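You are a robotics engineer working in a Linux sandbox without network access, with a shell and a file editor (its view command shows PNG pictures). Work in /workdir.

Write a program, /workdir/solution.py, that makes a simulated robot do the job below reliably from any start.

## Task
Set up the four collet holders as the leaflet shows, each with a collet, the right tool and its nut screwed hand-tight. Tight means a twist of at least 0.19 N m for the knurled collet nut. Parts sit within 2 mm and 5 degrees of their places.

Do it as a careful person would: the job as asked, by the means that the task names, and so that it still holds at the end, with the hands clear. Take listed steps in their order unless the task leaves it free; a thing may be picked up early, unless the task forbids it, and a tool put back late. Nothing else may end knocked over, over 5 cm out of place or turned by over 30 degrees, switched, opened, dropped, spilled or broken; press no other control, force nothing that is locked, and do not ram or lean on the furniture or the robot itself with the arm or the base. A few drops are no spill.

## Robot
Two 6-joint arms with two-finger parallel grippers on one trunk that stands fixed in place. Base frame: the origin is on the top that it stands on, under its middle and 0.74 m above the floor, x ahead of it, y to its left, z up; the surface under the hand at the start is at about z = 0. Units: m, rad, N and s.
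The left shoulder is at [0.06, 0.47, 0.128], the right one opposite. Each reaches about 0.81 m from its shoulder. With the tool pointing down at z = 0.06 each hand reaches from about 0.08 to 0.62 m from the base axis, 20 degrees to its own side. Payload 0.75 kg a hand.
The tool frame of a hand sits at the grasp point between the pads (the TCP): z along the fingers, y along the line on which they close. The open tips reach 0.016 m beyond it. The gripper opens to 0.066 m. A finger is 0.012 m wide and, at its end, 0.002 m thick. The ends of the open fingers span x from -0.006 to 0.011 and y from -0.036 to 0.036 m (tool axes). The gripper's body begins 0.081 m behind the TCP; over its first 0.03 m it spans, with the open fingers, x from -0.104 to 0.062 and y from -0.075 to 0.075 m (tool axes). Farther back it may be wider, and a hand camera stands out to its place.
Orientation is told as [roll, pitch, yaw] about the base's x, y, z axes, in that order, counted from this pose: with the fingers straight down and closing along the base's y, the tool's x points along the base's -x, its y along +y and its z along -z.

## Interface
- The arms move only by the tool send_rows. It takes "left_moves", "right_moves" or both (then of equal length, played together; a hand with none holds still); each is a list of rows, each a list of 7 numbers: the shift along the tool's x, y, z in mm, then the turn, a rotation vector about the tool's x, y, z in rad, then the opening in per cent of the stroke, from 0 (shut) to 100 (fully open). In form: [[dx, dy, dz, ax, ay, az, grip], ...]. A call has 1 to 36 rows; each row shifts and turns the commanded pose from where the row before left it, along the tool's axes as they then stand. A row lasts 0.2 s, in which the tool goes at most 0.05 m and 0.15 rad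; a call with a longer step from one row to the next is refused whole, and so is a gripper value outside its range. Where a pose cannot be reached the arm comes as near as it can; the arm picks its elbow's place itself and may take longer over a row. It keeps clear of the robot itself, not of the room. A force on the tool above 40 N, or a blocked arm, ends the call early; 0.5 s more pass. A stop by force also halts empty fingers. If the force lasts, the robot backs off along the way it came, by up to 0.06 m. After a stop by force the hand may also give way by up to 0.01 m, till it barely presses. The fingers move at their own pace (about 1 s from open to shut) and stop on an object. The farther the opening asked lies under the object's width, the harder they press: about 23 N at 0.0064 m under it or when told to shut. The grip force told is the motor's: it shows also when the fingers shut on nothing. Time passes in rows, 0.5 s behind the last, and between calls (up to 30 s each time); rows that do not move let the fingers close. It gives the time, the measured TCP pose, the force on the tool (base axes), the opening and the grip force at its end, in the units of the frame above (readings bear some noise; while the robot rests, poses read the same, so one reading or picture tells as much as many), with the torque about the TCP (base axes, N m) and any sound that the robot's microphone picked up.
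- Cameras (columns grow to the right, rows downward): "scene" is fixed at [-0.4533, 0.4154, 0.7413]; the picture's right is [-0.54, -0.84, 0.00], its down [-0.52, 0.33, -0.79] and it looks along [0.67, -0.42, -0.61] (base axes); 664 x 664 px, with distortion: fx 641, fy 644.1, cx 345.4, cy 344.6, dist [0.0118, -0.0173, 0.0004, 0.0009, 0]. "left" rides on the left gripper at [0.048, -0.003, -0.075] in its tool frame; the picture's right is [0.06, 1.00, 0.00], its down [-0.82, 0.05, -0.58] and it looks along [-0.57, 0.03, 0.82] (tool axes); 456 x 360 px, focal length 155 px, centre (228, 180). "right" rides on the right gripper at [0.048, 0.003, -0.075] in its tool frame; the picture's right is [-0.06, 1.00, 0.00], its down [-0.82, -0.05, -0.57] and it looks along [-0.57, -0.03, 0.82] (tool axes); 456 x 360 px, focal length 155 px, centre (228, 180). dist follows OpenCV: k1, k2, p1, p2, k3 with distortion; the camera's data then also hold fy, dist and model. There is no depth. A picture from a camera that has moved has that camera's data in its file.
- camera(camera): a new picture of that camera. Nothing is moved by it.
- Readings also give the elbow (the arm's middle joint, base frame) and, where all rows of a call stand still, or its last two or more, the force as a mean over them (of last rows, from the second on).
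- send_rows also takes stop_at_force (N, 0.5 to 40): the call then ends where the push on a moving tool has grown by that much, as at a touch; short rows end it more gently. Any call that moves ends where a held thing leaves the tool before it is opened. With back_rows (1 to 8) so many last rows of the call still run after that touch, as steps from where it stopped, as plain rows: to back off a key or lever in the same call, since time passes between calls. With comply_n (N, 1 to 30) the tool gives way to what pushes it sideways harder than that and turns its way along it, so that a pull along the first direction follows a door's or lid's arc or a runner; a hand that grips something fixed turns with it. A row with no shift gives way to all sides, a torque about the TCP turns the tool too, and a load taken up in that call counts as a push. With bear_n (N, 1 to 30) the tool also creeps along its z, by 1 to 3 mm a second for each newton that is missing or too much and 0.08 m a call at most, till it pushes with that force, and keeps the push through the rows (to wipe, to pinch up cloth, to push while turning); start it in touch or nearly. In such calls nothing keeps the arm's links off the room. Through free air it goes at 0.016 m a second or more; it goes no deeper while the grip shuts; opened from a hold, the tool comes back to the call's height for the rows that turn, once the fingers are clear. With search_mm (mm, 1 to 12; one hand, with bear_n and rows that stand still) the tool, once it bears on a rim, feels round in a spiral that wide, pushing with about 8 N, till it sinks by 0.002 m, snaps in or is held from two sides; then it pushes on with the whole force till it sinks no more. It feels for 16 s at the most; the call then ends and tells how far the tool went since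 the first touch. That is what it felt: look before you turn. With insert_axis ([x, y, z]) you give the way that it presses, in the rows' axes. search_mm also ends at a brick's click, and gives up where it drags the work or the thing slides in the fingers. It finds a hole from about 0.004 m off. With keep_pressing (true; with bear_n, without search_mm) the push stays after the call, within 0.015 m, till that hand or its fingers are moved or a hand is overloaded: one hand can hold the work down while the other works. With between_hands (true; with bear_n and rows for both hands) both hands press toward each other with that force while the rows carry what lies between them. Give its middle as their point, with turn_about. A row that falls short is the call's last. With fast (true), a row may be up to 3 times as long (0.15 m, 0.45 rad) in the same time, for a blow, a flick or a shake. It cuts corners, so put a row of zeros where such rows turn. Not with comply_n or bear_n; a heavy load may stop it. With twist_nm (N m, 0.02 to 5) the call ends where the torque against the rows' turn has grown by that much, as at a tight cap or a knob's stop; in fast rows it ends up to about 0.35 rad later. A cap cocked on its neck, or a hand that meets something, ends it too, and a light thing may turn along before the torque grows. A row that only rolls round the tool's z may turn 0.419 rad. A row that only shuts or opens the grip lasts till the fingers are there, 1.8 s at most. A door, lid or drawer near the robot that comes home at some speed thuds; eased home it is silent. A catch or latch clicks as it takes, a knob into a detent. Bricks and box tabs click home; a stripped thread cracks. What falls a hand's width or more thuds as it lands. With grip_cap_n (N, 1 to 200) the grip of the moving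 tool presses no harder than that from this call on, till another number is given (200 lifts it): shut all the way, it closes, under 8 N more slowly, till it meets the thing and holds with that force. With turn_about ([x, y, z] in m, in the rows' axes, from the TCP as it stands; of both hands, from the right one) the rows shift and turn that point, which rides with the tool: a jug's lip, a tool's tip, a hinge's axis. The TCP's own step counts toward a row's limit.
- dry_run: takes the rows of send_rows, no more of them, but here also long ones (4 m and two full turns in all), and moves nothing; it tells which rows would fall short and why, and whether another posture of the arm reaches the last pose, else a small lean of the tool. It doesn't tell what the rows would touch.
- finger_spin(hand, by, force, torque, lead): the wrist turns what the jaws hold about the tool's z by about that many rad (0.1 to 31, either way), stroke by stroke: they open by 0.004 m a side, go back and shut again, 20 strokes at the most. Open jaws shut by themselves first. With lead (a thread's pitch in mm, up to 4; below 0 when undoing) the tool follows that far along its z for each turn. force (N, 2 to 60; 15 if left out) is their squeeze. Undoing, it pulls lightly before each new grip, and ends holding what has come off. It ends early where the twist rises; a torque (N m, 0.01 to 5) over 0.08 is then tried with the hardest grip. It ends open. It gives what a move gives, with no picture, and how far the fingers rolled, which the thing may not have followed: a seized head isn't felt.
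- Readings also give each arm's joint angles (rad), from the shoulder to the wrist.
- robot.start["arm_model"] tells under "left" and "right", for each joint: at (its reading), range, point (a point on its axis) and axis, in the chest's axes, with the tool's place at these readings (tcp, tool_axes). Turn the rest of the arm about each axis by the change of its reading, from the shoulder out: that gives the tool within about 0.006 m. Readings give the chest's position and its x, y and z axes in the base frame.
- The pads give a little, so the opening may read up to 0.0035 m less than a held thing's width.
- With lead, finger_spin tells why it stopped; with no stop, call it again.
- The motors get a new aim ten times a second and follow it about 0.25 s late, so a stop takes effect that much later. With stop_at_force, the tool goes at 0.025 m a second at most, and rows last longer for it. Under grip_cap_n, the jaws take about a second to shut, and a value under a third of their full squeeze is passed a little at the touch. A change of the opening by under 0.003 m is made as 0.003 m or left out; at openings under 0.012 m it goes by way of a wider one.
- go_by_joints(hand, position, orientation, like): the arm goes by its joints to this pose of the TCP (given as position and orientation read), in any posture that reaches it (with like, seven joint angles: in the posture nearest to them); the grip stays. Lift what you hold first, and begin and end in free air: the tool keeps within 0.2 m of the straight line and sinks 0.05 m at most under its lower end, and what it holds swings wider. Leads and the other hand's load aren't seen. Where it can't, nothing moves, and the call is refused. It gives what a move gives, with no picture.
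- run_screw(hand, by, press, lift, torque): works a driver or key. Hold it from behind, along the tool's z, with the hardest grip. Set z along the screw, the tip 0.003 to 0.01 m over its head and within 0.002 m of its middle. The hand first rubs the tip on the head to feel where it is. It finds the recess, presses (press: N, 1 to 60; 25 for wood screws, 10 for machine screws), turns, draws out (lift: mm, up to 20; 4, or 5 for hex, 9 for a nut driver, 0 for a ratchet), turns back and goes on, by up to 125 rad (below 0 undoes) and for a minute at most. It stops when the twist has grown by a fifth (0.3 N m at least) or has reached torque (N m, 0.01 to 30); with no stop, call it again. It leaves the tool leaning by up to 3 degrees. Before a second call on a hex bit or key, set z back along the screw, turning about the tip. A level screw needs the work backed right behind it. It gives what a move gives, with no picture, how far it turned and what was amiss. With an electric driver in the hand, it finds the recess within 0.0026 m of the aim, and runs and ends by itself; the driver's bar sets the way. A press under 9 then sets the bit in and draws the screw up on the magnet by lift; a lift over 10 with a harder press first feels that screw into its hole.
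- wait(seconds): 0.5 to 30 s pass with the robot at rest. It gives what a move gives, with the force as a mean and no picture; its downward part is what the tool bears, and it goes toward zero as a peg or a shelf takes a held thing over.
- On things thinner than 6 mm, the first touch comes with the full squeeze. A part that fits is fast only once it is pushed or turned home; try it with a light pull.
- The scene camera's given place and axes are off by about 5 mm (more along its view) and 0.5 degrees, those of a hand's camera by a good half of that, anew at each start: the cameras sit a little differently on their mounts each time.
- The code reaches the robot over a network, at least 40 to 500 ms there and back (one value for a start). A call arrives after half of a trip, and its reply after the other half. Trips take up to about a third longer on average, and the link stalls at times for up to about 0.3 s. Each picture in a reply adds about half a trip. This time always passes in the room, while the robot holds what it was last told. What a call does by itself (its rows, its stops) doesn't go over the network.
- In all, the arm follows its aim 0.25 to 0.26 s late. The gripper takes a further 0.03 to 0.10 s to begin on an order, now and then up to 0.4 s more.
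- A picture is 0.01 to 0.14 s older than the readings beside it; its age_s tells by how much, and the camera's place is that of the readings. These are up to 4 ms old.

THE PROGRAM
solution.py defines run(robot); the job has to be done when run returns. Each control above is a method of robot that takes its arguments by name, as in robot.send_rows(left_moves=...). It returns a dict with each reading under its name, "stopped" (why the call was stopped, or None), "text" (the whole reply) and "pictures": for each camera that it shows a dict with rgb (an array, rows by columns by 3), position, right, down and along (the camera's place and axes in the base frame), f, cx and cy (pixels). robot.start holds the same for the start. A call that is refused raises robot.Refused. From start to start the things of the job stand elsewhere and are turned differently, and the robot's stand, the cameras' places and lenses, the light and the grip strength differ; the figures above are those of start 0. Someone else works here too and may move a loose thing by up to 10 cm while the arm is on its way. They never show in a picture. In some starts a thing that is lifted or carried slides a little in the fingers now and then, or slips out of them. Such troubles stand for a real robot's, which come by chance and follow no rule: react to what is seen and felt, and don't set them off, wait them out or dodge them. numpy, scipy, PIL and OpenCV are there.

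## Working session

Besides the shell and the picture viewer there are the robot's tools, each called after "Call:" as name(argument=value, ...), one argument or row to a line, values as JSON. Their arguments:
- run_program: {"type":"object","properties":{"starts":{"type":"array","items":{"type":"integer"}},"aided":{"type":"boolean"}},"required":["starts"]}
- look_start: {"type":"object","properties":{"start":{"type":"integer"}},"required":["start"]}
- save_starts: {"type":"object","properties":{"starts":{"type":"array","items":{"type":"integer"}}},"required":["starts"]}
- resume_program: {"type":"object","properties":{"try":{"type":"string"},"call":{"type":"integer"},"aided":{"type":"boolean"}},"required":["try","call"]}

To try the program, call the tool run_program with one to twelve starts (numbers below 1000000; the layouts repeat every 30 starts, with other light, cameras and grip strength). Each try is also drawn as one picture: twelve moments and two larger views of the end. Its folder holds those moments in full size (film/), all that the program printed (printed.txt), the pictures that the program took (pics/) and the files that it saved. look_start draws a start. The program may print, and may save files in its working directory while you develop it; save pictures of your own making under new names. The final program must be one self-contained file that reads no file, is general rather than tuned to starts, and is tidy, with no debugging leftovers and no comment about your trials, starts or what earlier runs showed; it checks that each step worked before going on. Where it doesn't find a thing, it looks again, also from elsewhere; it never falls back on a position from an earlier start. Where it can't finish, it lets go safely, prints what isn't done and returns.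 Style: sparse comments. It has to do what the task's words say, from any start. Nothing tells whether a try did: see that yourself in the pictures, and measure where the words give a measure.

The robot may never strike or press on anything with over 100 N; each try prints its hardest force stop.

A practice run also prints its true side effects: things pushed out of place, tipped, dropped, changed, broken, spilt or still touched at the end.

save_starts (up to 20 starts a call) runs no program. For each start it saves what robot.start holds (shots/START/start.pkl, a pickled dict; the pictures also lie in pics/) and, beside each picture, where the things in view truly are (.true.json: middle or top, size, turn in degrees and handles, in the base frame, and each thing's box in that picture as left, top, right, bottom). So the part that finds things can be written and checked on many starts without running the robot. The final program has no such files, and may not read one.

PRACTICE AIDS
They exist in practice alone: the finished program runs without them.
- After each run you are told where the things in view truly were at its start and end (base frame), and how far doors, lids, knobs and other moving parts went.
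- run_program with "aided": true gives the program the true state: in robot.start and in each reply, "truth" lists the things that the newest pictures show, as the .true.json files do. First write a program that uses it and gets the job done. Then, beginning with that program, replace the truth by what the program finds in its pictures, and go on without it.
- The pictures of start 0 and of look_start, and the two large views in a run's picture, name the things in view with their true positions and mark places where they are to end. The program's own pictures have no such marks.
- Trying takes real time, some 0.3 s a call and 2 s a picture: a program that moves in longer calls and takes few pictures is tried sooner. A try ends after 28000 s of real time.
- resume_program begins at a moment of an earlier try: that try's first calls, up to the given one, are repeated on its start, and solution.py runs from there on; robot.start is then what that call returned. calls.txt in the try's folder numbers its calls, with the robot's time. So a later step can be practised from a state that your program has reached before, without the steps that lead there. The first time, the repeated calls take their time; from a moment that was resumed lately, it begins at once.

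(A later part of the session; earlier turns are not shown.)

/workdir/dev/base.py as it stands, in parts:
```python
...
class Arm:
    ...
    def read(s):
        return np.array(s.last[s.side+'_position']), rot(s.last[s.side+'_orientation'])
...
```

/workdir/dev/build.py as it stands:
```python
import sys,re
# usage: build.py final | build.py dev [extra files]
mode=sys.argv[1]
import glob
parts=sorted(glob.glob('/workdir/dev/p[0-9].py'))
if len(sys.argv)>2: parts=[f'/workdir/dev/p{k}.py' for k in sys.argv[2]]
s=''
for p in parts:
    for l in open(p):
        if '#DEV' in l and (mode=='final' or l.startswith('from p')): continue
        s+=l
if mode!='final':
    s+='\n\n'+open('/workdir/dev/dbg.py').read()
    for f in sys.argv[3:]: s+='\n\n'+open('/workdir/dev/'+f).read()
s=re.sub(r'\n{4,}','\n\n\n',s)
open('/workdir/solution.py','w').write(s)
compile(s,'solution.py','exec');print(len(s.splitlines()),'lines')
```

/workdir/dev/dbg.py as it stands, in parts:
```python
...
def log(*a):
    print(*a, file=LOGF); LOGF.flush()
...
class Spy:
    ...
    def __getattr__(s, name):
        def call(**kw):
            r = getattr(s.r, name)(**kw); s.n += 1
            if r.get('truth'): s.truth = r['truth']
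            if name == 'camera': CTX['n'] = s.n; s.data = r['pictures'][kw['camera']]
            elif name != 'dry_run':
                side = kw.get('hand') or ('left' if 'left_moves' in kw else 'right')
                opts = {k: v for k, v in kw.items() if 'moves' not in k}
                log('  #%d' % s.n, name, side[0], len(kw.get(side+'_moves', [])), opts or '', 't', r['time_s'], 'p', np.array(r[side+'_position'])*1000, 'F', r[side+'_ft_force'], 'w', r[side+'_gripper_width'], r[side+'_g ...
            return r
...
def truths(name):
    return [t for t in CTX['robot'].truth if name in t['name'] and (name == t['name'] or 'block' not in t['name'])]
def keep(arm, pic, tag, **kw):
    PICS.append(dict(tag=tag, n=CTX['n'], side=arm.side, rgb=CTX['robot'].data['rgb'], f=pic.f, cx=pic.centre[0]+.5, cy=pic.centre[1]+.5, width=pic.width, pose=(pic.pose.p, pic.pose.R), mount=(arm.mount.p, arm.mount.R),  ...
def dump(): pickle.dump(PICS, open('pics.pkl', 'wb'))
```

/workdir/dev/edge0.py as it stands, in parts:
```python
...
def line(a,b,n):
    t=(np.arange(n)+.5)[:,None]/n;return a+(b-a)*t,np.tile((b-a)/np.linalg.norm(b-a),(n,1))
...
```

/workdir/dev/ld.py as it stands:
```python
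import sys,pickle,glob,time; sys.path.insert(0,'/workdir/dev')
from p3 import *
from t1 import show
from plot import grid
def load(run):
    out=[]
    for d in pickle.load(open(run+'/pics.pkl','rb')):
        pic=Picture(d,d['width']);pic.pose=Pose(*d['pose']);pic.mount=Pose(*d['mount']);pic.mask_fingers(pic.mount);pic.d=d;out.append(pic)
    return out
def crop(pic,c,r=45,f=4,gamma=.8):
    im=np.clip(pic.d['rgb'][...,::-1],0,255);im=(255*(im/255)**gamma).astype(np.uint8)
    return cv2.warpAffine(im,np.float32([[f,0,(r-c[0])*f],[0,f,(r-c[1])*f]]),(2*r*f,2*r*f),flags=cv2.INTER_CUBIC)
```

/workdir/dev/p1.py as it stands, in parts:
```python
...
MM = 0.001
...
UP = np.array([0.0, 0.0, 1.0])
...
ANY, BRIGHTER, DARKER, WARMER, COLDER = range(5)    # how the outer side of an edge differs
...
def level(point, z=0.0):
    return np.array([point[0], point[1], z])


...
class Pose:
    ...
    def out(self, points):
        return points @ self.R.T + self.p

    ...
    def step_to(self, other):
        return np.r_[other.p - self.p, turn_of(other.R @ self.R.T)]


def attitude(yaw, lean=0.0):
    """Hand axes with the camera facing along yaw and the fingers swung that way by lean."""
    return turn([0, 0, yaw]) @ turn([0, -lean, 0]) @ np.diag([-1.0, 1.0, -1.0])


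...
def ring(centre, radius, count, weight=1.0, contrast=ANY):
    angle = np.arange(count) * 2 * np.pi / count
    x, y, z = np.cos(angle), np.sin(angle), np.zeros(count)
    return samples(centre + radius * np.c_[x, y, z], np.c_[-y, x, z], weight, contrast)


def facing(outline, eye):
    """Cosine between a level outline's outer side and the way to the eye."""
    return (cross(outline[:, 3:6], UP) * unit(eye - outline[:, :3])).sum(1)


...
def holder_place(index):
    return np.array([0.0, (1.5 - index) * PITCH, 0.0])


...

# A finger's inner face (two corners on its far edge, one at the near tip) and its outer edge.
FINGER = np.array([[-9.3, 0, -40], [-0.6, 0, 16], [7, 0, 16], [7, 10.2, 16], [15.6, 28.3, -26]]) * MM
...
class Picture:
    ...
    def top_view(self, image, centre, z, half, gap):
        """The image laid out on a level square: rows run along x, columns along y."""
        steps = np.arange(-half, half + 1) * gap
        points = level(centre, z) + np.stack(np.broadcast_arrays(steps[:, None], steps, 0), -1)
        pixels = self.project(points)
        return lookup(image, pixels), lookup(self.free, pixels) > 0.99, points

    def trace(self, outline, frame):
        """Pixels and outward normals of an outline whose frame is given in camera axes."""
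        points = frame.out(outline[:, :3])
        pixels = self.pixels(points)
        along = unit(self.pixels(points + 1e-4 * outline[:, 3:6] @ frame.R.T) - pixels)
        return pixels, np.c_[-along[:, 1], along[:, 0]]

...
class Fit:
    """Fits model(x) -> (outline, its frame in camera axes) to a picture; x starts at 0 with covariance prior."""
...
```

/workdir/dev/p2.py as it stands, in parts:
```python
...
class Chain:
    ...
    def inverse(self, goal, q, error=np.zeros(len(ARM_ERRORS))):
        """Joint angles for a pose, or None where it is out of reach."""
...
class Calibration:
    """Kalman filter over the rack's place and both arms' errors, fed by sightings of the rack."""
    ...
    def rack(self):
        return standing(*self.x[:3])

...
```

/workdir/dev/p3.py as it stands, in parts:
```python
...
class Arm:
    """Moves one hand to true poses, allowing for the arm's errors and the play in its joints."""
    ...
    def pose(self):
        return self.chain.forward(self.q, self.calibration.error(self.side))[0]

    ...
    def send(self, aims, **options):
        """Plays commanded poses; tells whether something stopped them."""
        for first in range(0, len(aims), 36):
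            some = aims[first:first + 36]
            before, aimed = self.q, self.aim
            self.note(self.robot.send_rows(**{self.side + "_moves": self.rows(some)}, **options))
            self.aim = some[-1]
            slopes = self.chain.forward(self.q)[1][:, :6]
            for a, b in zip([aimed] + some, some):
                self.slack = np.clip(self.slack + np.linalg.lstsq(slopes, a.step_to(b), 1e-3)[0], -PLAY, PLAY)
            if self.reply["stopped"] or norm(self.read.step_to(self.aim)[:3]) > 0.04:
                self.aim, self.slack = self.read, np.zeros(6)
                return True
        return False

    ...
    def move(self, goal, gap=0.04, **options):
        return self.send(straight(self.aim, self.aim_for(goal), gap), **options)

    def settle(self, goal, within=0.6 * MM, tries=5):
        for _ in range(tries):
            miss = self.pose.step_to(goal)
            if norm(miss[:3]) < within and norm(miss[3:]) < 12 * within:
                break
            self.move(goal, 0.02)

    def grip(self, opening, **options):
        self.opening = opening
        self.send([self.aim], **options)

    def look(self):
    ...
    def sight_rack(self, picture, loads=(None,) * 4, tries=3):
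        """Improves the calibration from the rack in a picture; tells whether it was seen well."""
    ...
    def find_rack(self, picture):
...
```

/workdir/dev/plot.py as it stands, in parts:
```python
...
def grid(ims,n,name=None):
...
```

View /workdir/v/a.png

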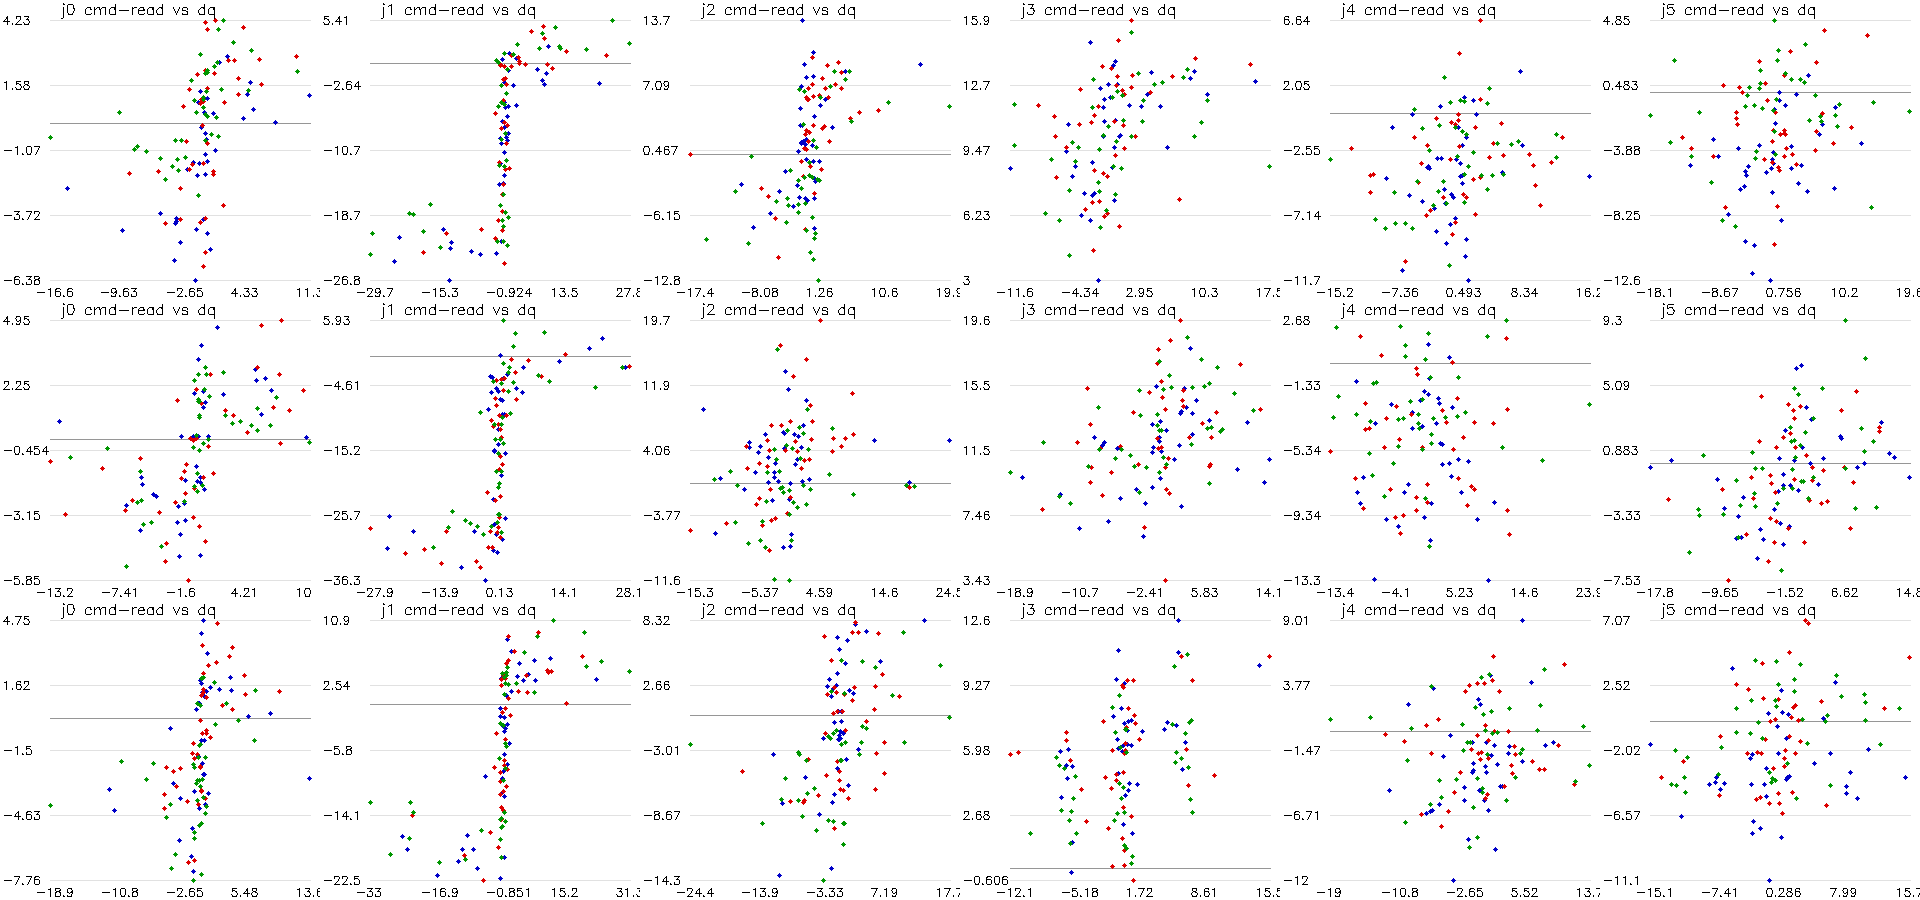

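```bash
cd /workdir && sed -i 's/^PLAY = .*/PLAY = np.array([2.5, 11, 4.5, 2, 2, 2]) * 0.001    # half of each joint'"'"'s dead band/' dev/p3.py && python3 - <<'E'
import sys; sys.path.insert(0,'/workdir/dev')
from ld import *
P=load('runs/007_start0')
ims=[]
def rect(pic,c,z,half=130,gap=.0002):
    im,seen,pts=pic.top_view(pic.d['rgb'][...,::-1].astype(np.float32),c,z,half,gap)
    return np.clip(im*1.3,0,255).astype(np.uint8)
for k in (5,6,7,9,10,11,13,14,15):
    pic=P[k];nm=pic.d['tag']
    t=min([t for t in pic.d['truth'] if t['name']==nm],key=lambda t:norm(np.array(t['centre'][:2])-pic.pose.p[:2]-[.04,0]))
    z=t['foot_top_z'][1];c=np.array(t['centre'])
    def model(x):
        fr=pic.pose.inverse()@Pose(level(c,z)+x,np.eye(3))
        if nm=='collet': return np.vstack([ring(np.zeros(3),.006,24,1,BRIGHTER),ring(np.zeros(3),.0094,24,.5,ANY)]),fr
        return np.vstack([ring(np.zeros(3),.0099,24,1,ANY),ring(np.zeros(3),.0197,24,.5,ANY)]),fr
    F=Fit(pic,model,[.008,.008,.0002]);print(nm,F.x*1000,F.score)
    im=rect(pic,c+F.x,z,200,.00013)
    for r in range(-25,26):
        cv2.line(im,(200+int(r/.13),200),(200+int(r/.13),200+(8 if r%5==0 else 3)),(0,0,255));cv2.line(im,(200,200+int(r/.13)),(200+(8 if r%5==0 else 3),200+int(r/.13)),(0,0,255))
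    ims.append(im)
L=[e for e in pickle.load(open('runs/006_start84/log.pkl','rb')) if e['r'].get('pictures')]
for k,c in ((1,(323,115)),(2,(230,172)),(4,(313,82))):
    im=L[k]['r']['pictures']['left']['rgb'][...,::-1];ims.append(cv2.resize(im[c[1]-20:c[1]+20,c[0]-20:c[0]+20],None,fx=10,fy=10,interpolation=cv2.INTER_CUBIC))
grid(ims,4,'v/a.png')
E
```

```text
collet [-6.37 -3.24  0.01] 0.5795498796465858
collet [-5.78 -3.51  0.01] 0.6062459606731396
collet [-6.11 -3.25  0.02] 0.5856292077064331
collet [-6.72 -0.72  0.01] 0.7517623461306782
collet [-6.77 -1.03  0.01] 0.6856094353259395
collet [-6.67 -0.14  0.01] 0.6730083320627842
knurled collet nut [-7.89 -0.46  0.01] 0.56555109819644
knurled collet nut [-7.89 -1.36  0.02] 0.5462151530559566
knurled collet nut [-7.55 -0.64  0.  ] 0.6676276639107434
```

View /workdir/v/a.png

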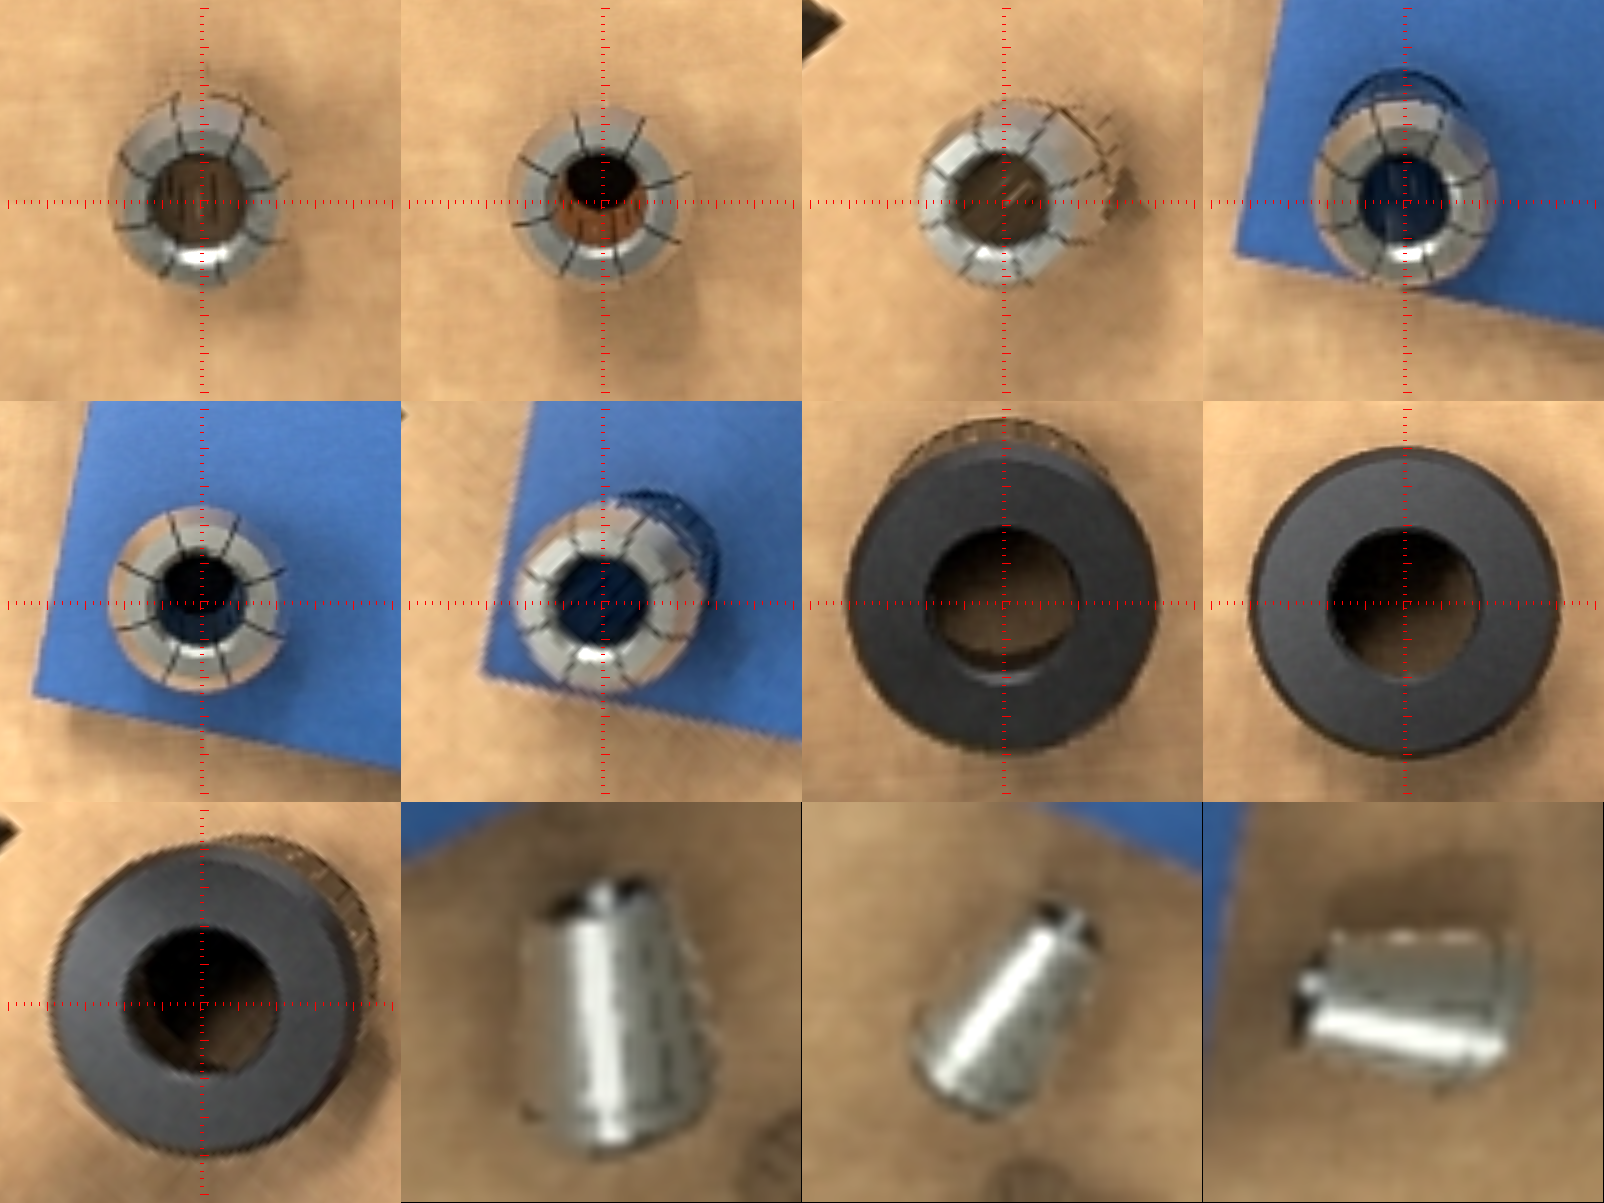

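```bash
cd /workdir && python3 - <<'E'
s=open('dev/p1.py').read()
a=s.index("# A finger's inner face")
s=s[:a]+'''def collet_outline(eye):
    """In a frame at the middle of its top."""
    shoulder = ring(-4.5 * MM * UP, 12.4 * MM, 32, 0.5)
    shoulder[:, 6] *= facing(shoulder, eye) > -0.45
    return np.vstack([ring(-2.5 * MM * UP, 6.1 * MM, 24, 1.0, BRIGHTER), shoulder])


def nut_outline(eye):
    """In a frame at the middle of its top."""
    centre, radius = np.zeros(3), 20.7 * MM
    rim, foot = ring(-2 * MM * UP, radius, 48, 1.0, BRIGHTER), ring(-23 * MM * UP, radius, 48, 0.3, BRIGHTER)
    rim[:, 6] *= np.where(facing(rim, eye) < 0, 1, 0.3)
    foot[:, 6] *= facing(foot, eye) > 0.1
    return np.vstack([ring(centre, 10 * MM, 28), rim, foot])


'''+s[a:]
open('dev/p1.py','w').write(s)
E
cat > dev/x0.py <<'E'
def boot(robot):
    robot = Spy(robot); C = Calibration()
    L, R = Arm(robot, 'left', C), Arm(robot, 'right', C)
    R.move(Pose([.3, -.42, .27], attitude(0)))
    for A in (L, R):
        s = A.sign
        A.move(Pose([.28, .10*s, .30], attitude(0))); ok = A.find_rack(A.look()); log('rack', ok, C.x[:3])
        rk = C.rack()
        for dx, dy, z, yaw in ((0, .06, .16, -.6), (0.02, .10, .17, .5), (-.02, .2, .22, -1.4)):
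            A.move(Pose(rk.out(np.array([dx, dy*s, z])), attitude(yaw*s))); A.sight_rack(A.look())
        A.move(Pose([.3, .42*s, .27], attitude(0)))
    return robot, C, L, R
def tr(name, near):
    t = min(truths(name), key=lambda t: norm(np.array(t['centre'])-near)); return t
def say(tag, name, near):
    t = tr(name, near); log('TRUTH', tag, name, t['centre'], 'tilt', t['tilt'], 'yaw', t['yaw'], t['foot_top_z'])
def hand_at(point, R, grasp): return Pose(point - R @ np.array(grasp), R)
def fit_top(pic, outline, top, prior):
    def model(x):
        fr = pic.pose.inverse() @ Pose(top + x, np.eye(3)); return outline(fr.inverse().p), fr
    F = Fit(pic, model, prior); trace('top', pic, F); return top + F.x
def pick(A, name, outline, t, depth, R):
    top = level(t['centre'], t['foot_top_z'][1]); g = [.0035, 0, .016-depth]
    A.move(hand_at(level(top, .2), R, g)); A.look(); t = tr(name, top); top = level(t['centre'], t['foot_top_z'][1])
    A.move(hand_at(top + .06*UP, R, g)); top = fit_top(A.look(), outline, top, [.008, .008, .001])
    A.move(hand_at(top + (depth+.008)*UP, R, g)); top = fit_top(A.look(), outline, top, [.002, .002, .002])
    A.move(hand_at(top, R, g), .01); A.settle(hand_at(top, R, g)); log('miss', A.pose.step_to(hand_at(top, R, g))*1000)
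    keep(A, A.look(), 'open'); A.grip(0); keep(A, A.look(), 'shut'); say('shut', name, top)
    held = A.pose.inverse() @ Pose(top, np.eye(3)); held.p[1] = 0
    A.move(Pose(top + .03*UP, np.eye(3)) @ held.inverse(), .01)
    A.move(Pose(level(top, .17), np.eye(3)) @ held.inverse()); keep(A, A.look(), 'lifted'); say('lifted', name, level(top, .16))
    return held
E
cat > dev/x3.py <<'E'
def run(robot):
  try:
    robot, C, L, R = boot(robot); T = robot.start['truth']; I = np.eye(3)
    H = lambda z: C.rack().out(holder_place(2)) + z*UP
    held = pick(L, 'collet', collet_outline, tr('collet', np.array([.364, .3, 0])), .013, attitude(0))
    at = lambda z: Pose(H(z), I) @ held.inverse()
    L.move(at(.17)); L.move(at(.118)); p = L.look(); L.sight_rack(p); keep(L, p, 'over'); L.settle(at(.117)); keep(L, L.look(), 'over'); say('over', 'collet', H(.1))
    for z in (.105, .095, .091):
        L.move(at(z), .004); keep(L, L.look(), 'in'); say('in %.3f' % z, 'collet', H(.1))
    L.grip(.04); keep(L, L.look(), 'released'); say('released', 'collet', H(.1))
    L.move(at(.12)); keep(L, L.look(), 'seated'); L.move(at(.17)); keep(L, L.look(), 'seated'); L.opening = .066; L.move(Pose([.3, .42, .27], attitude(0)))
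    ctop = tr('collet', H(.08))['foot_top_z'][1]
    name = 'countersink'; t = tr(name, np.zeros(3)); foot = level(t['centre'], .007) + level(C.rack().p - [.2855, .05, 0]); A = R; Rr = attitude(0.3)
    g = [.0035, 0, .016+.042]
    A.move(hand_at(foot+.12*UP, Rr, g)); A.opening = .04; A.move(hand_at(foot+.045*UP, Rr, g)); keep(A, A.look(), 'tool')
    A.move(hand_at(foot, Rr, g), .01); A.settle(hand_at(foot, Rr, g)); keep(A, A.look(), 'tool open'); A.grip(0); keep(A, A.look(), 'tool shut'); say('shut', name, foot)
    held = A.pose.inverse() @ Pose(foot, I); held.p[1] = 0
    A.move(Pose(foot+.03*UP, I) @ held.inverse(), .005); A.move(Pose(level(foot, .11), I) @ held.inverse()); keep(A, A.look(), 'tool lifted'); say('lifted', name, foot)
    A.move(at(.11)); A.move(at(ctop+.004)); p = A.look(); A.sight_rack(p); keep(A, p, 'tool over'); A.settle(at(ctop+.003)); keep(A, A.look(), 'tool over'); say('over', name, foot)
    for d in (.003, .008, .015, .022, .028):
        A.move(at(ctop-d), .002); keep(A, A.look(), 'tool in'); say('in %.3f' % d, name, foot)
    A.grip(.03); keep(A, A.look(), 'tool released'); say('released', name, foot); say('', 'collet', H(.08))
    A.move(at(ctop+.03)); keep(A, A.look(), 'tool seated'); A.move(at(.13)); keep(A, A.look(), 'tool seated'); A.opening = .066; A.move(Pose([.3, -.42, .27], attitude(0)))
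    name = 'knurled collet nut'; A = L
    held = pick(L, name, nut_outline, tr(name, np.array([.202, .113, 0])), .018, attitude(0))
    A.move(Pose(level(A.pose.p, .185), I) @ held.inverse()); A.move(at(.185)); A.move(at(.165)); A.settle(at(.165)); keep(A, A.look(), 'nut over'); say('over', name, H(.16))
    A.move(at(.112), .005); p = A.look(); A.sight_rack(p); keep(A, p, 'nut over'); A.settle(at(.110)); keep(A, A.look(), 'nut over'); say('over', name, H(.1))
    for z in (.104, .100, .096):
        A.move(at(z), .002); keep(A, A.look(), 'nut in'); say('in %.3f' % z, name, H(.1))
  finally: dump()
E
python3 dev/build.py dev 123 x0.py x3.py
```

```text
726 lines
```

Call:
run_program(
  starts=[0],
  aided=true,
)

```text
start 0: the program ran to its end; ended at 172 s after 136 calls; force stops 0; side effects: ch nut0 is still touched; picture: runs/009_start0/film.png
truly, at the start (base frame, m): collet middle [0.176, 0.364, 0.027], turned -101.0 degrees; spot drill middle [0.307, -0.229, 0.043], turned -71.0 degrees; collet middle [0.121, 0.234, 0.017], turned -143.0 degrees; twist drill middle [0.274, -0.297, 0.05], turned -31.0 degrees; collet middle [0.364, 0.3, 0.017], turned -99.0 degrees; countersink middle [0.325, -0.28, 0.044], turned 9.0 degrees; collet middle [0.219, 0.301, 0.027], turned -50.0 degrees; reamer middle [0.256, -0.246, 0.048], turned 49.0 degrees; knurled collet nut middle [0.202, 0.113, 0.012], turned 52.0 degrees; knurled collet nut middle [0.12, 0.163, 0.012], turned 42.0 degrees; knurled collet nut middle [0.192, -0.033, 0.012], turned -76.0 degrees; knurled collet nut middle [0.093, -0.075, 0.012], turned -138.0 degrees; collet block middle [0.197, 0.333, 0.01], turned -101.0 degrees; tool block middle [0.29, -0.263, 0.016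], turned -71.0 degrees; leaflet middle [0.536, 0.043, 0.133], turned -78.0 degrees
truly, at the end (base frame, m): collet middle [0.176, 0.364, 0.027], turned -101.0 degrees; spot drill middle [0.307, -0.229, 0.043], turned -72.0 degrees; collet middle [0.121, 0.234, 0.017], turned -143.0 degrees; twist drill middle [0.273, -0.297, 0.05], turned -32.0 degrees; collet middle [0.285, 0.01, 0.072], turned -100.0 degrees; countersink middle [0.285, 0.01, 0.084], turned 9.0 degrees; collet middle [0.219, 0.301, 0.027], turned -50.0 degrees; reamer middle [0.256, -0.246, 0.048], turned 48.0 degrees; knurled collet nut middle [0.285, 0.01, 0.085], turned 50.0 degrees; knurled collet nut middle [0.12, 0.163, 0.012], turned 42.0 degrees; knurled collet nut middle [0.192, -0.033, 0.012], turned -76.0 degrees; knurled collet nut middle [0.093, -0.075, 0.012], turned -138.0 degrees; leaflet middle [0.536, 0.043, 0.133], turned -78.0 degrees; tool block middle [0.29, -0.263, 0.016], turned -72.0 degrees; collet block middle [0.197, 0.333, 0.01], turned -101.0 degrees
```

```bash
cd /workdir && tail -n +28 runs/009_start0/log.txt | grep -v "fit top" | sed 's/send_rows//' | cut -c1-150 | awk '/TRUTH|fit|miss/{print prev; print; prev=""; next}{prev=$0}' | grep -v '^$'; python3 - <<'E'
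import sys; sys.path.insert(0,'/workdir/dev')
from ld import *
P=load('runs/009_start0');print([(i,p.d['tag']) for i,p in enumerate(P)])
def lab(im,t): cv2.putText(im,t,(4,14),0,.5,(0,0,255));return im
grid([lab(crop(p,(228,140),65,2),'%d %s'%(i,p.d['tag'])) for i,p in enumerate(P)],7,'v/a.png')
E
```

```text
  #31  l 1  t 52.6 p [369.7 297.2  38. ] F [-3.6, 1.8, 2.1] w 0.066 0.1  {"left joints allow a turn about the tool's z of": [3.491, -2.443]}
miss [-1.53 -0.1  -0.42  2.33  5.09 -6.05]
  #33  l 1  t 54.8 p [370.3 298.2  37.1] F [-3.3, 1.8, -0.5] w 0.0236 22.8  {"left joints allow a turn about the tool's z of": [3.491, -2.443]}
TRUTH shut collet [0.364, 0.3, 0.017] tilt 1 yaw -99.0 [0.0, 0.034]
  #36  l 3  t 58.3 p [373.8 297.8 169.9] F [0.6, -1.5, -5.2] w 0.0236 22.6  {"left joints allow a turn about the tool's z of": [3.491, -2.443]}
TRUTH lifted collet [0.366, 0.298, 0.15] tilt 1 yaw -99.0 [0.133, 0.168]
  #39  l 1  t 62.3 p [293.6   3.8 118.8] F [5.6, -12.4, 0.6] w 0.0236 23.0  {"left joints allow a turn about the tool's z of": [4.014, -1.92]}
  fit rack pic 40 score 0.68 seen 405 x [ 0.83 -0.2   1.53  1.16 -4.18 -1.04] sd [0.16 0.09 0.13 1.48 2.58 0.85]
  #45  l 1  t 68.5 p [291.4   2.7 118.8] F [1.9, -4.5, 3.7] w 0.0236 22.6  {"left joints allow a turn about the tool's z of": [4.189, -1.92]}
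TRUTH over collet [0.287, 0.009, 0.102] tilt 1 yaw -99.0 [0.085, 0.119]
  #47  l 4  t 70.5 p [290.8   4.3 104.2] F [1.2, -5.3, 1.9] w 0.0236 23.3  {"left joints allow a turn about the tool's z of": [4.189, -1.92]}
TRUTH in 0.105 collet [0.286, 0.01, 0.088] tilt 1 yaw -99.0 [0.07, 0.105]
  #49  l 3  t 72.5 p [291.7   4.3  97.8] F [1.0, -2.0, 3.8] w 0.0236 23.2  {"left joints allow a turn about the tool's z of": [4.189, -1.92]}
TRUTH in 0.095 collet [0.287, 0.01, 0.081] tilt 1 yaw -99.0 [0.064, 0.098]
  #51  l 3  t 74.3 p [290.6   3.2  91.2] F [0.8, -0.2, 4.0] w 0.0236 23.6  {"left joints allow a turn about the tool's z of": [4.189, -1.92]}
TRUTH in 0.091 collet [0.285, 0.009, 0.074] tilt 1 yaw -99.0 [0.057, 0.091]
  #53  l 1  t 76.2 p [289.5   1.9  89.6] F [0.5, -2.1, 2.7] w 0.0396 0.1  {"left joints allow a turn about the tool's z of": [4.189, -1.92]}
TRUTH released collet [0.285, 0.01, 0.072] tilt 0 yaw -100.0 [0.055, 0.089]
  #70  r 1  t 96.0 p [ 326.2 -277.1   61.8] F [2.1, 0.9, 3.6] w 0.0116 23.0  {"right joints allow a turn about the tool's z of": [2.618, -3.316]}
TRUTH shut countersink [0.325, -0.28, 0.044] tilt 0 yaw 9.0 [0.007, 0.08]
  #73  r 2  t 100.2 p [ 327.7 -276.4  164.4] F [0.8, 2.0, -5.0] w 0.0116 23.4  {"right joints allow a turn about the tool's z of": [2.618, -3.316]}
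TRUTH lifted countersink [0.326, -0.278, 0.147] tilt 1 yaw 9.0 [0.11, 0.183]
  #76  r 1  t 104.5 p [286.5  15.6 144.8] F [6.5, 15.3, 0.9] w 0.0116 23.1  {"right joints allow a turn about the tool's z of": [2.094, -3.84]}
  fit rack pic 77 score 0.69 seen 332 x [ 0.08  0.3   0.15  1.44 -2.88  0.36] sd [0.19 0.12 0.21 2.3  3.14 1.18]
  #82  r 1  t 110.8 p [284.4  16.5 145.6] F [6.7, 14.7, 2.3] w 0.0116 22.8  {"right joints allow a turn about the tool's z of": [2.094, -3.84]}
TRUTH over countersink [0.286, 0.011, 0.128] tilt 1 yaw 8.0 [0.091, 0.164]
  #84  r 3  t 112.8 p [283.4  15.5 139.1] F [7.7, 16.9, 0.8] w 0.0116 23.4  {"right joints allow a turn about the tool's z of": [2.094, -3.84]}
TRUTH in 0.003 countersink [0.285, 0.01, 0.121] tilt 1 yaw 9.0 [0.085, 0.158]
  #86  r 2  t 114.5 p [283.3  16.2 138. ] F [4.0, 10.2, 1.1] w 0.0116 23.1  {"right joints allow a turn about the tool's z of": [2.094, -3.84]}
TRUTH in 0.008 countersink [0.285, 0.01, 0.12] tilt 1 yaw 9.0 [0.083, 0.157]
  #88  r 5  t 116.8 p [283.2  16.3 128.5] F [6.1, 15.2, 1.6] w 0.0116 23.1  {"right joints allow a turn about the tool's z of": [2.094, -3.84]}
TRUTH in 0.015 countersink [0.285, 0.01, 0.11] tilt 1 yaw 9.0 [0.074, 0.147]
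  #90  r 9  t 120.0 p [283.7  15.5 120.4] F [2.7, 7.6, 2.1] w 0.0116 22.3  {"right joints allow a turn about the tool's z of": [2.094, -3.84]}
TRUTH in 0.022 countersink [0.285, 0.01, 0.102] tilt 1 yaw 8.0 [0.066, 0.139]
  #92  r 3  t 121.8 p [283.7  16.4 119.5] F [0.5, 3.4, 2.5] w 0.0116 22.9  {"right joints allow a turn about the tool's z of": [2.094, -3.84]}
TRUTH in 0.028 countersink [0.285, 0.01, 0.101] tilt 1 yaw 8.0 [0.065, 0.138]
  #94  r 1  t 123.6 p [285.   15.8 119.2] F [-0.6, -1.1, 0.5] w 0.0296 0.0  {"right joints allow a turn about the tool's z of": [2.094, -3.84]}
TRUTH released countersink [0.285, 0.01, 0.084] tilt 0 yaw 9.0 [0.047, 0.12]
TRUTH  collet [0.285, 0.01, 0.072] tilt 0 yaw -100.0 [0.055, 0.089]
  #112  l 1  t 144.6 p [205.3 106.4  20.5] F [0.1, -0.6, -5.0] w 0.0656 0.0  {"left joints allow a turn about the tool's z of": [4.189, -1.745]}
miss [-0.05 -0.03  0.07  1.57 -2.62 -1.1 ]
  #114  l 1  t 147.1 p [205.3 105.   21.8] F [0.5, 0.9, 0.2] w 0.0411 22.7  {"left joints allow a turn about the tool's z of": [4.189, -1.745]}
TRUTH shut knurled collet nut [0.201, 0.111, 0.012] tilt 0 yaw 51.0 [0.0, 0.025]
  #117  l 3  t 150.7 p [208.7 103.8 166.3] F [0.9, -0.1, -6.1] w 0.0411 23.1  {"left joints allow a turn about the tool's z of": [4.189, -1.745]}
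TRUTH lifted knurled collet nut [0.203, 0.11, 0.158] tilt 0 yaw 51.0 [0.146, 0.17]
  #124  l 1  t 158.3 p [289.2   3.9 161.1] F [7.3, -15.9, 1.5] w 0.0411 22.7  {"left joints allow a turn about the tool's z of": [4.014, -1.92]}
TRUTH over knurled collet nut [0.286, 0.011, 0.152] tilt 0 yaw 51.0 [0.14, 0.164]
  #126  l 13  t 162.2 p [289.3   5.7 111.5] F [1.5, -2.9, 1.7] w 0.0411 23.2  {"left joints allow a turn about the tool's z of": [4.014, -1.92]}
  fit rack pic 127 score 0.56 seen 393 x [ 0.26  0.34 -0.72  0.18 -4.07 -0.  ] sd [0.19 0.1  0.13 1.58 2.96 0.92]
  #129  l 1  t 165.2 p [288.5   3.9 105.3] F [-5.3, 11.1, -2.8] w 0.0411 23.0  {"left joints allow a turn about the tool's z of": [4.014, -1.92]}
TRUTH over knurled collet nut [0.286, 0.01, 0.096] tilt 1 yaw 51.0 [0.084, 0.109]
  #131  l 5  t 167.5 p [289.6   2.5 101.9] F [0.7, -1.9, 1.9] w 0.0411 23.1  {"left joints allow a turn about the tool's z of": [4.014, -1.92]}
TRUTH in 0.104 knurled collet nut [0.286, 0.009, 0.093] tilt 1 yaw 51.0 [0.081, 0.105]
  #133  l 4  t 169.6 p [288.4   3.8  94.8] F [-1.1, 1.3, 0.4] w 0.0411 23.2  {"left joints allow a turn about the tool's z of": [4.014, -1.92]}
TRUTH in 0.100 knurled collet nut [0.285, 0.01, 0.086] tilt 0 yaw 51.0 [0.074, 0.098]
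  #135  l 2  t 171.3 p [288.2   3.8  93.5] F [3.1, -7.7, 9.4] w 0.0411 22.9  {"left joints allow a turn about the tool's z of": [4.014, -1.92]}
TRUTH in 0.096 knurled collet nut [0.285, 0.01, 0.085] tilt 0 yaw 50.0 [0.073, 0.097]
[(0, 'open'), (1, 'shut'), (2, 'lifted'), (3, 'over'), (4, 'over'), (5, 'in'), (6, 'in'), (7, 'in'), (8, 'released'), (9, 'seated'), (10, 'seated'), (11, 'tool'), (12, 'tool open'), (13, 'tool shut'), (14, 'tool lifted'), (15, 'tool over'), (16, 'tool over'), (17, 'tool in'), (18, 'tool in'), (19, 'tool in'), (20, 'tool in'), (21, 'tool in'), (22, 'tool released'), (23, 'tool seated'), (24, 'tool seated'), (25, 'open'), (26, 'shut'), (27, 'lifted'), (28, 'nut over'), (29, 'nut over'), (30, 'nut over'), (31, 'nut in'), (32, 'nut in'), (33, 'nut in')]
```

View /workdir/v/a.png

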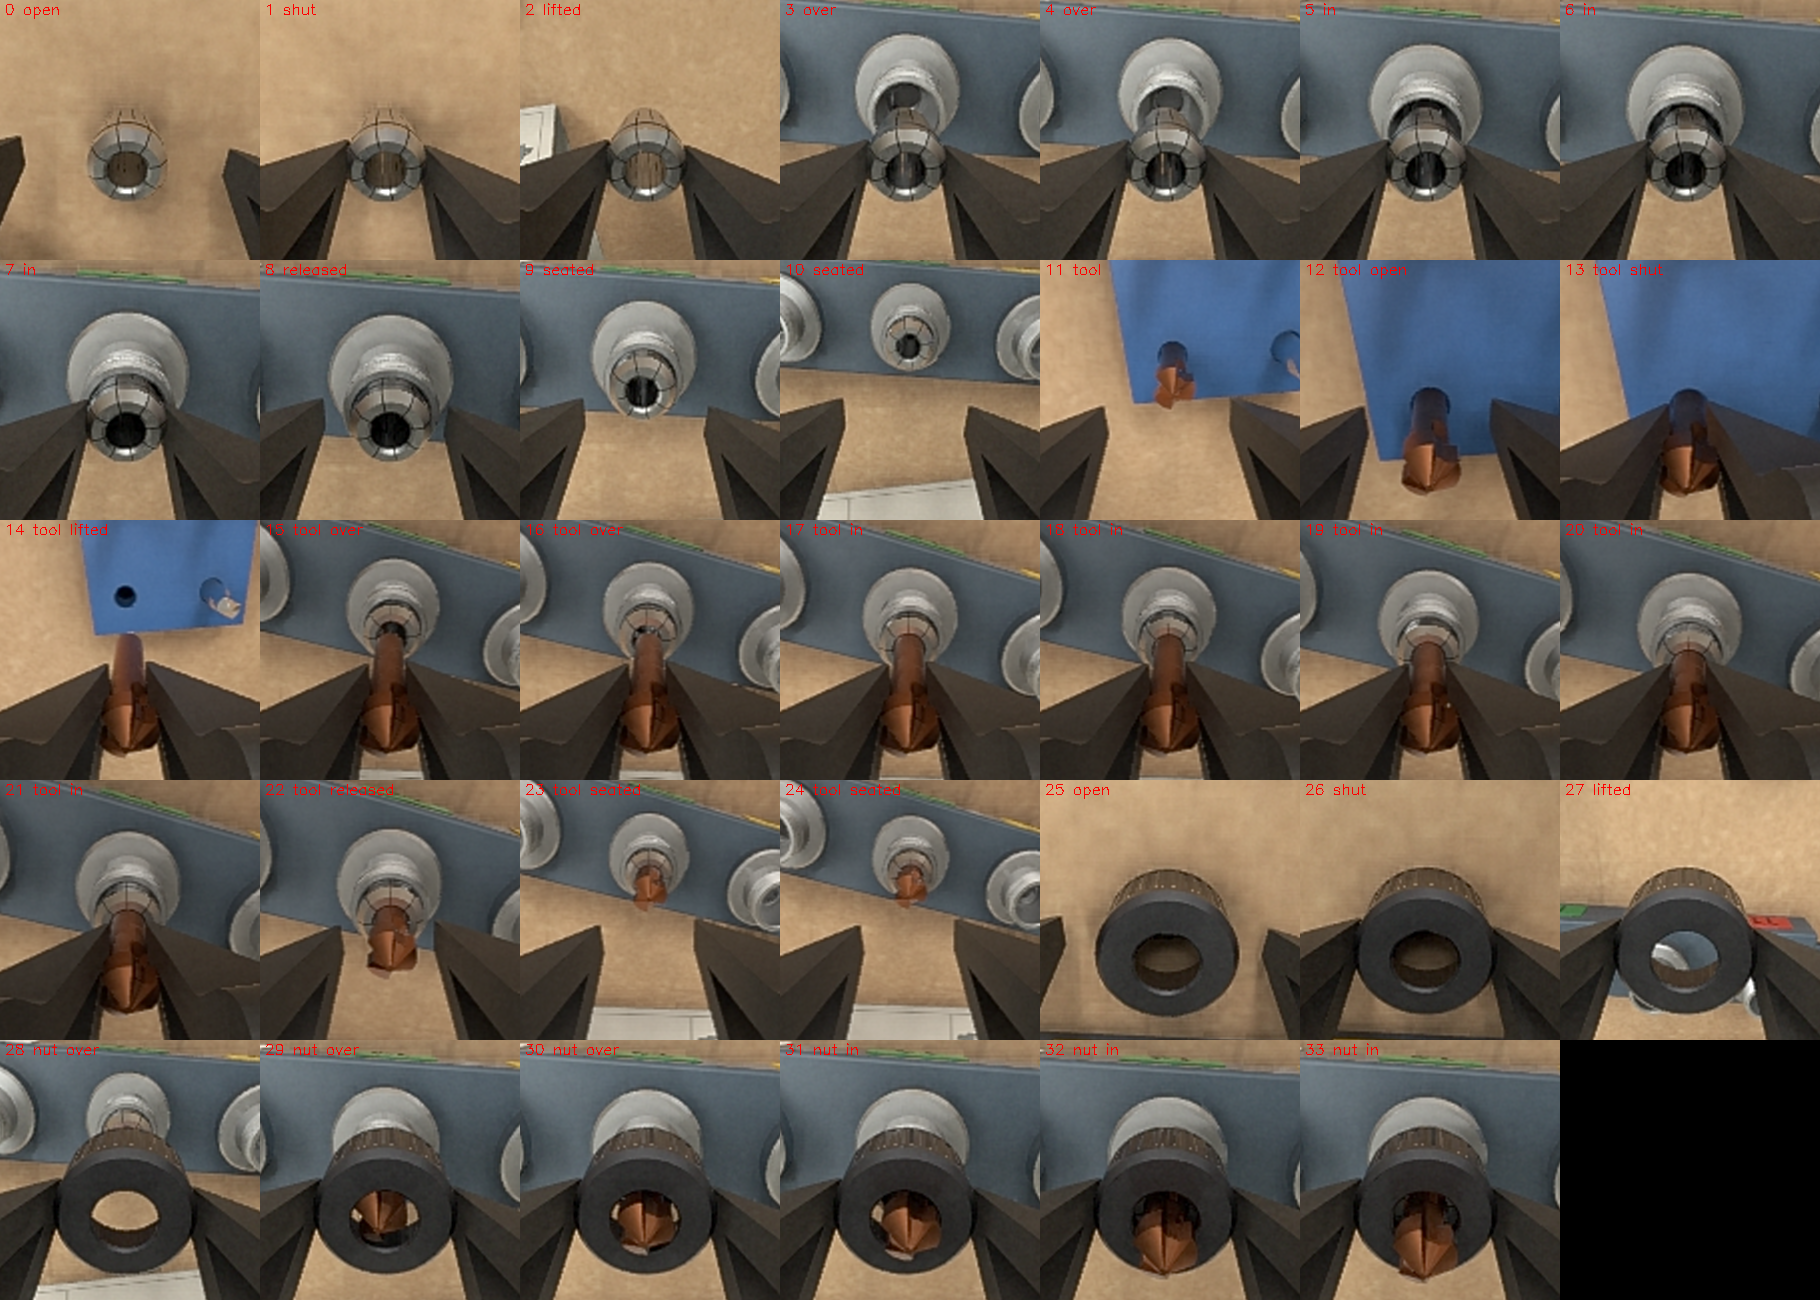

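```bash
cd /workdir
sed -i "s/if not k.startswith(('left_', 'right_', 'chest',/if not k.startswith(('left_', 'right_', 'left joints', 'right joints', 'chest',/" dev/dbg.py
cat > dev/x4.py <<'E'
def run(robot):
  try:
    robot = Spy(robot); C = Calibration(); name = 'knurled collet nut'; near = np.array([.285, .01, .08])
    for k in range(6):
        r = robot.finger_spin(hand='left', by=6.3, force=15, torque=0.3, lead=1.5)
        log(r['text'].split('truth')[0][-900:] if k == 0 else r['text'][:200]); log(r['left_orientation'], r['left_wrist_torque'])
        r = robot.camera(camera='left'); say('spun', name, near)
  finally: dump()
E
python3 dev/build.py dev 123 x0.py x4.py; tail -3 runs/009_start0/calls.txt | cut -c1-200
```

```text
704 lines
134 169.9 s camera
135 171.3 s send_rows
136 171.6 s camera
```

Call:
resume_program(
  try="009_start0",
  call=136,
  aided=true,
)

```text
start 0: the program ran to its end; ended at 338 s after 12 calls; force stops 0; side effects: ch nut0 is still touched; picture: runs/010_start0/film.png
truly, at the start (base frame, m): collet middle [0.176, 0.364, 0.027], turned -101.0 degrees; spot drill middle [0.307, -0.229, 0.043], turned -71.0 degrees; collet middle [0.121, 0.234, 0.017], turned -143.0 degrees; twist drill middle [0.274, -0.297, 0.05], turned -31.0 degrees; collet middle [0.364, 0.3, 0.017], turned -99.0 degrees; countersink middle [0.325, -0.28, 0.044], turned 9.0 degrees; collet middle [0.219, 0.301, 0.027], turned -50.0 degrees; reamer middle [0.256, -0.246, 0.048], turned 49.0 degrees; knurled collet nut middle [0.202, 0.113, 0.012], turned 52.0 degrees; knurled collet nut middle [0.12, 0.163, 0.012], turned 42.0 degrees; knurled collet nut middle [0.192, -0.033, 0.012], turned -76.0 degrees; knurled collet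 nut middle [0.093, -0.075, 0.012], turned -138.0 degrees; collet block middle [0.197, 0.333, 0.01], turned -101.0 degrees; tool block middle [0.29, -0.263, 0.016], turned -71.0 degrees; leaflet middle [0.536, 0.043, 0.133], turned -78.0 degrees
truly, at the end (base frame, m): collet middle [0.176, 0.364, 0.027], turned -101.0 degrees; spot drill middle [0.307, -0.229, 0.043], turned -72.0 degrees; collet middle [0.121, 0.234, 0.017], turned -143.0 degrees; twist drill middle [0.273, -0.297, 0.05], turned -32.0 degrees; collet middle [0.285, 0.01, 0.072], turned -100.0 degrees; countersink middle [0.285, 0.01, 0.084], turned 9.0 degrees; collet middle [0.219, 0.301, 0.027], turned -50.0 degrees; reamer middle [0.256, -0.246, 0.048], turned 48.0 degrees; knurled collet nut middle [0.285, 0.01, 0.082], turned -119.0 degrees; knurled collet nut middle [0.12, 0.163, 0.012], turned 42.0 degrees; knurled collet nut middle [0.192, -0.033, 0.012], turned -76.0 degrees; knurled collet nut middle [0.093, -0.075, 0.012], turned -138.0 degrees; leaflet middle [0.536, 0.043, 0.133], turned -78.0 degrees; tool block middle [0.29, -0.263, 0.016], turned -72.0 degrees; collet block middle [0.197, 0.333, 0.01], turned -101.0 degrees
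```

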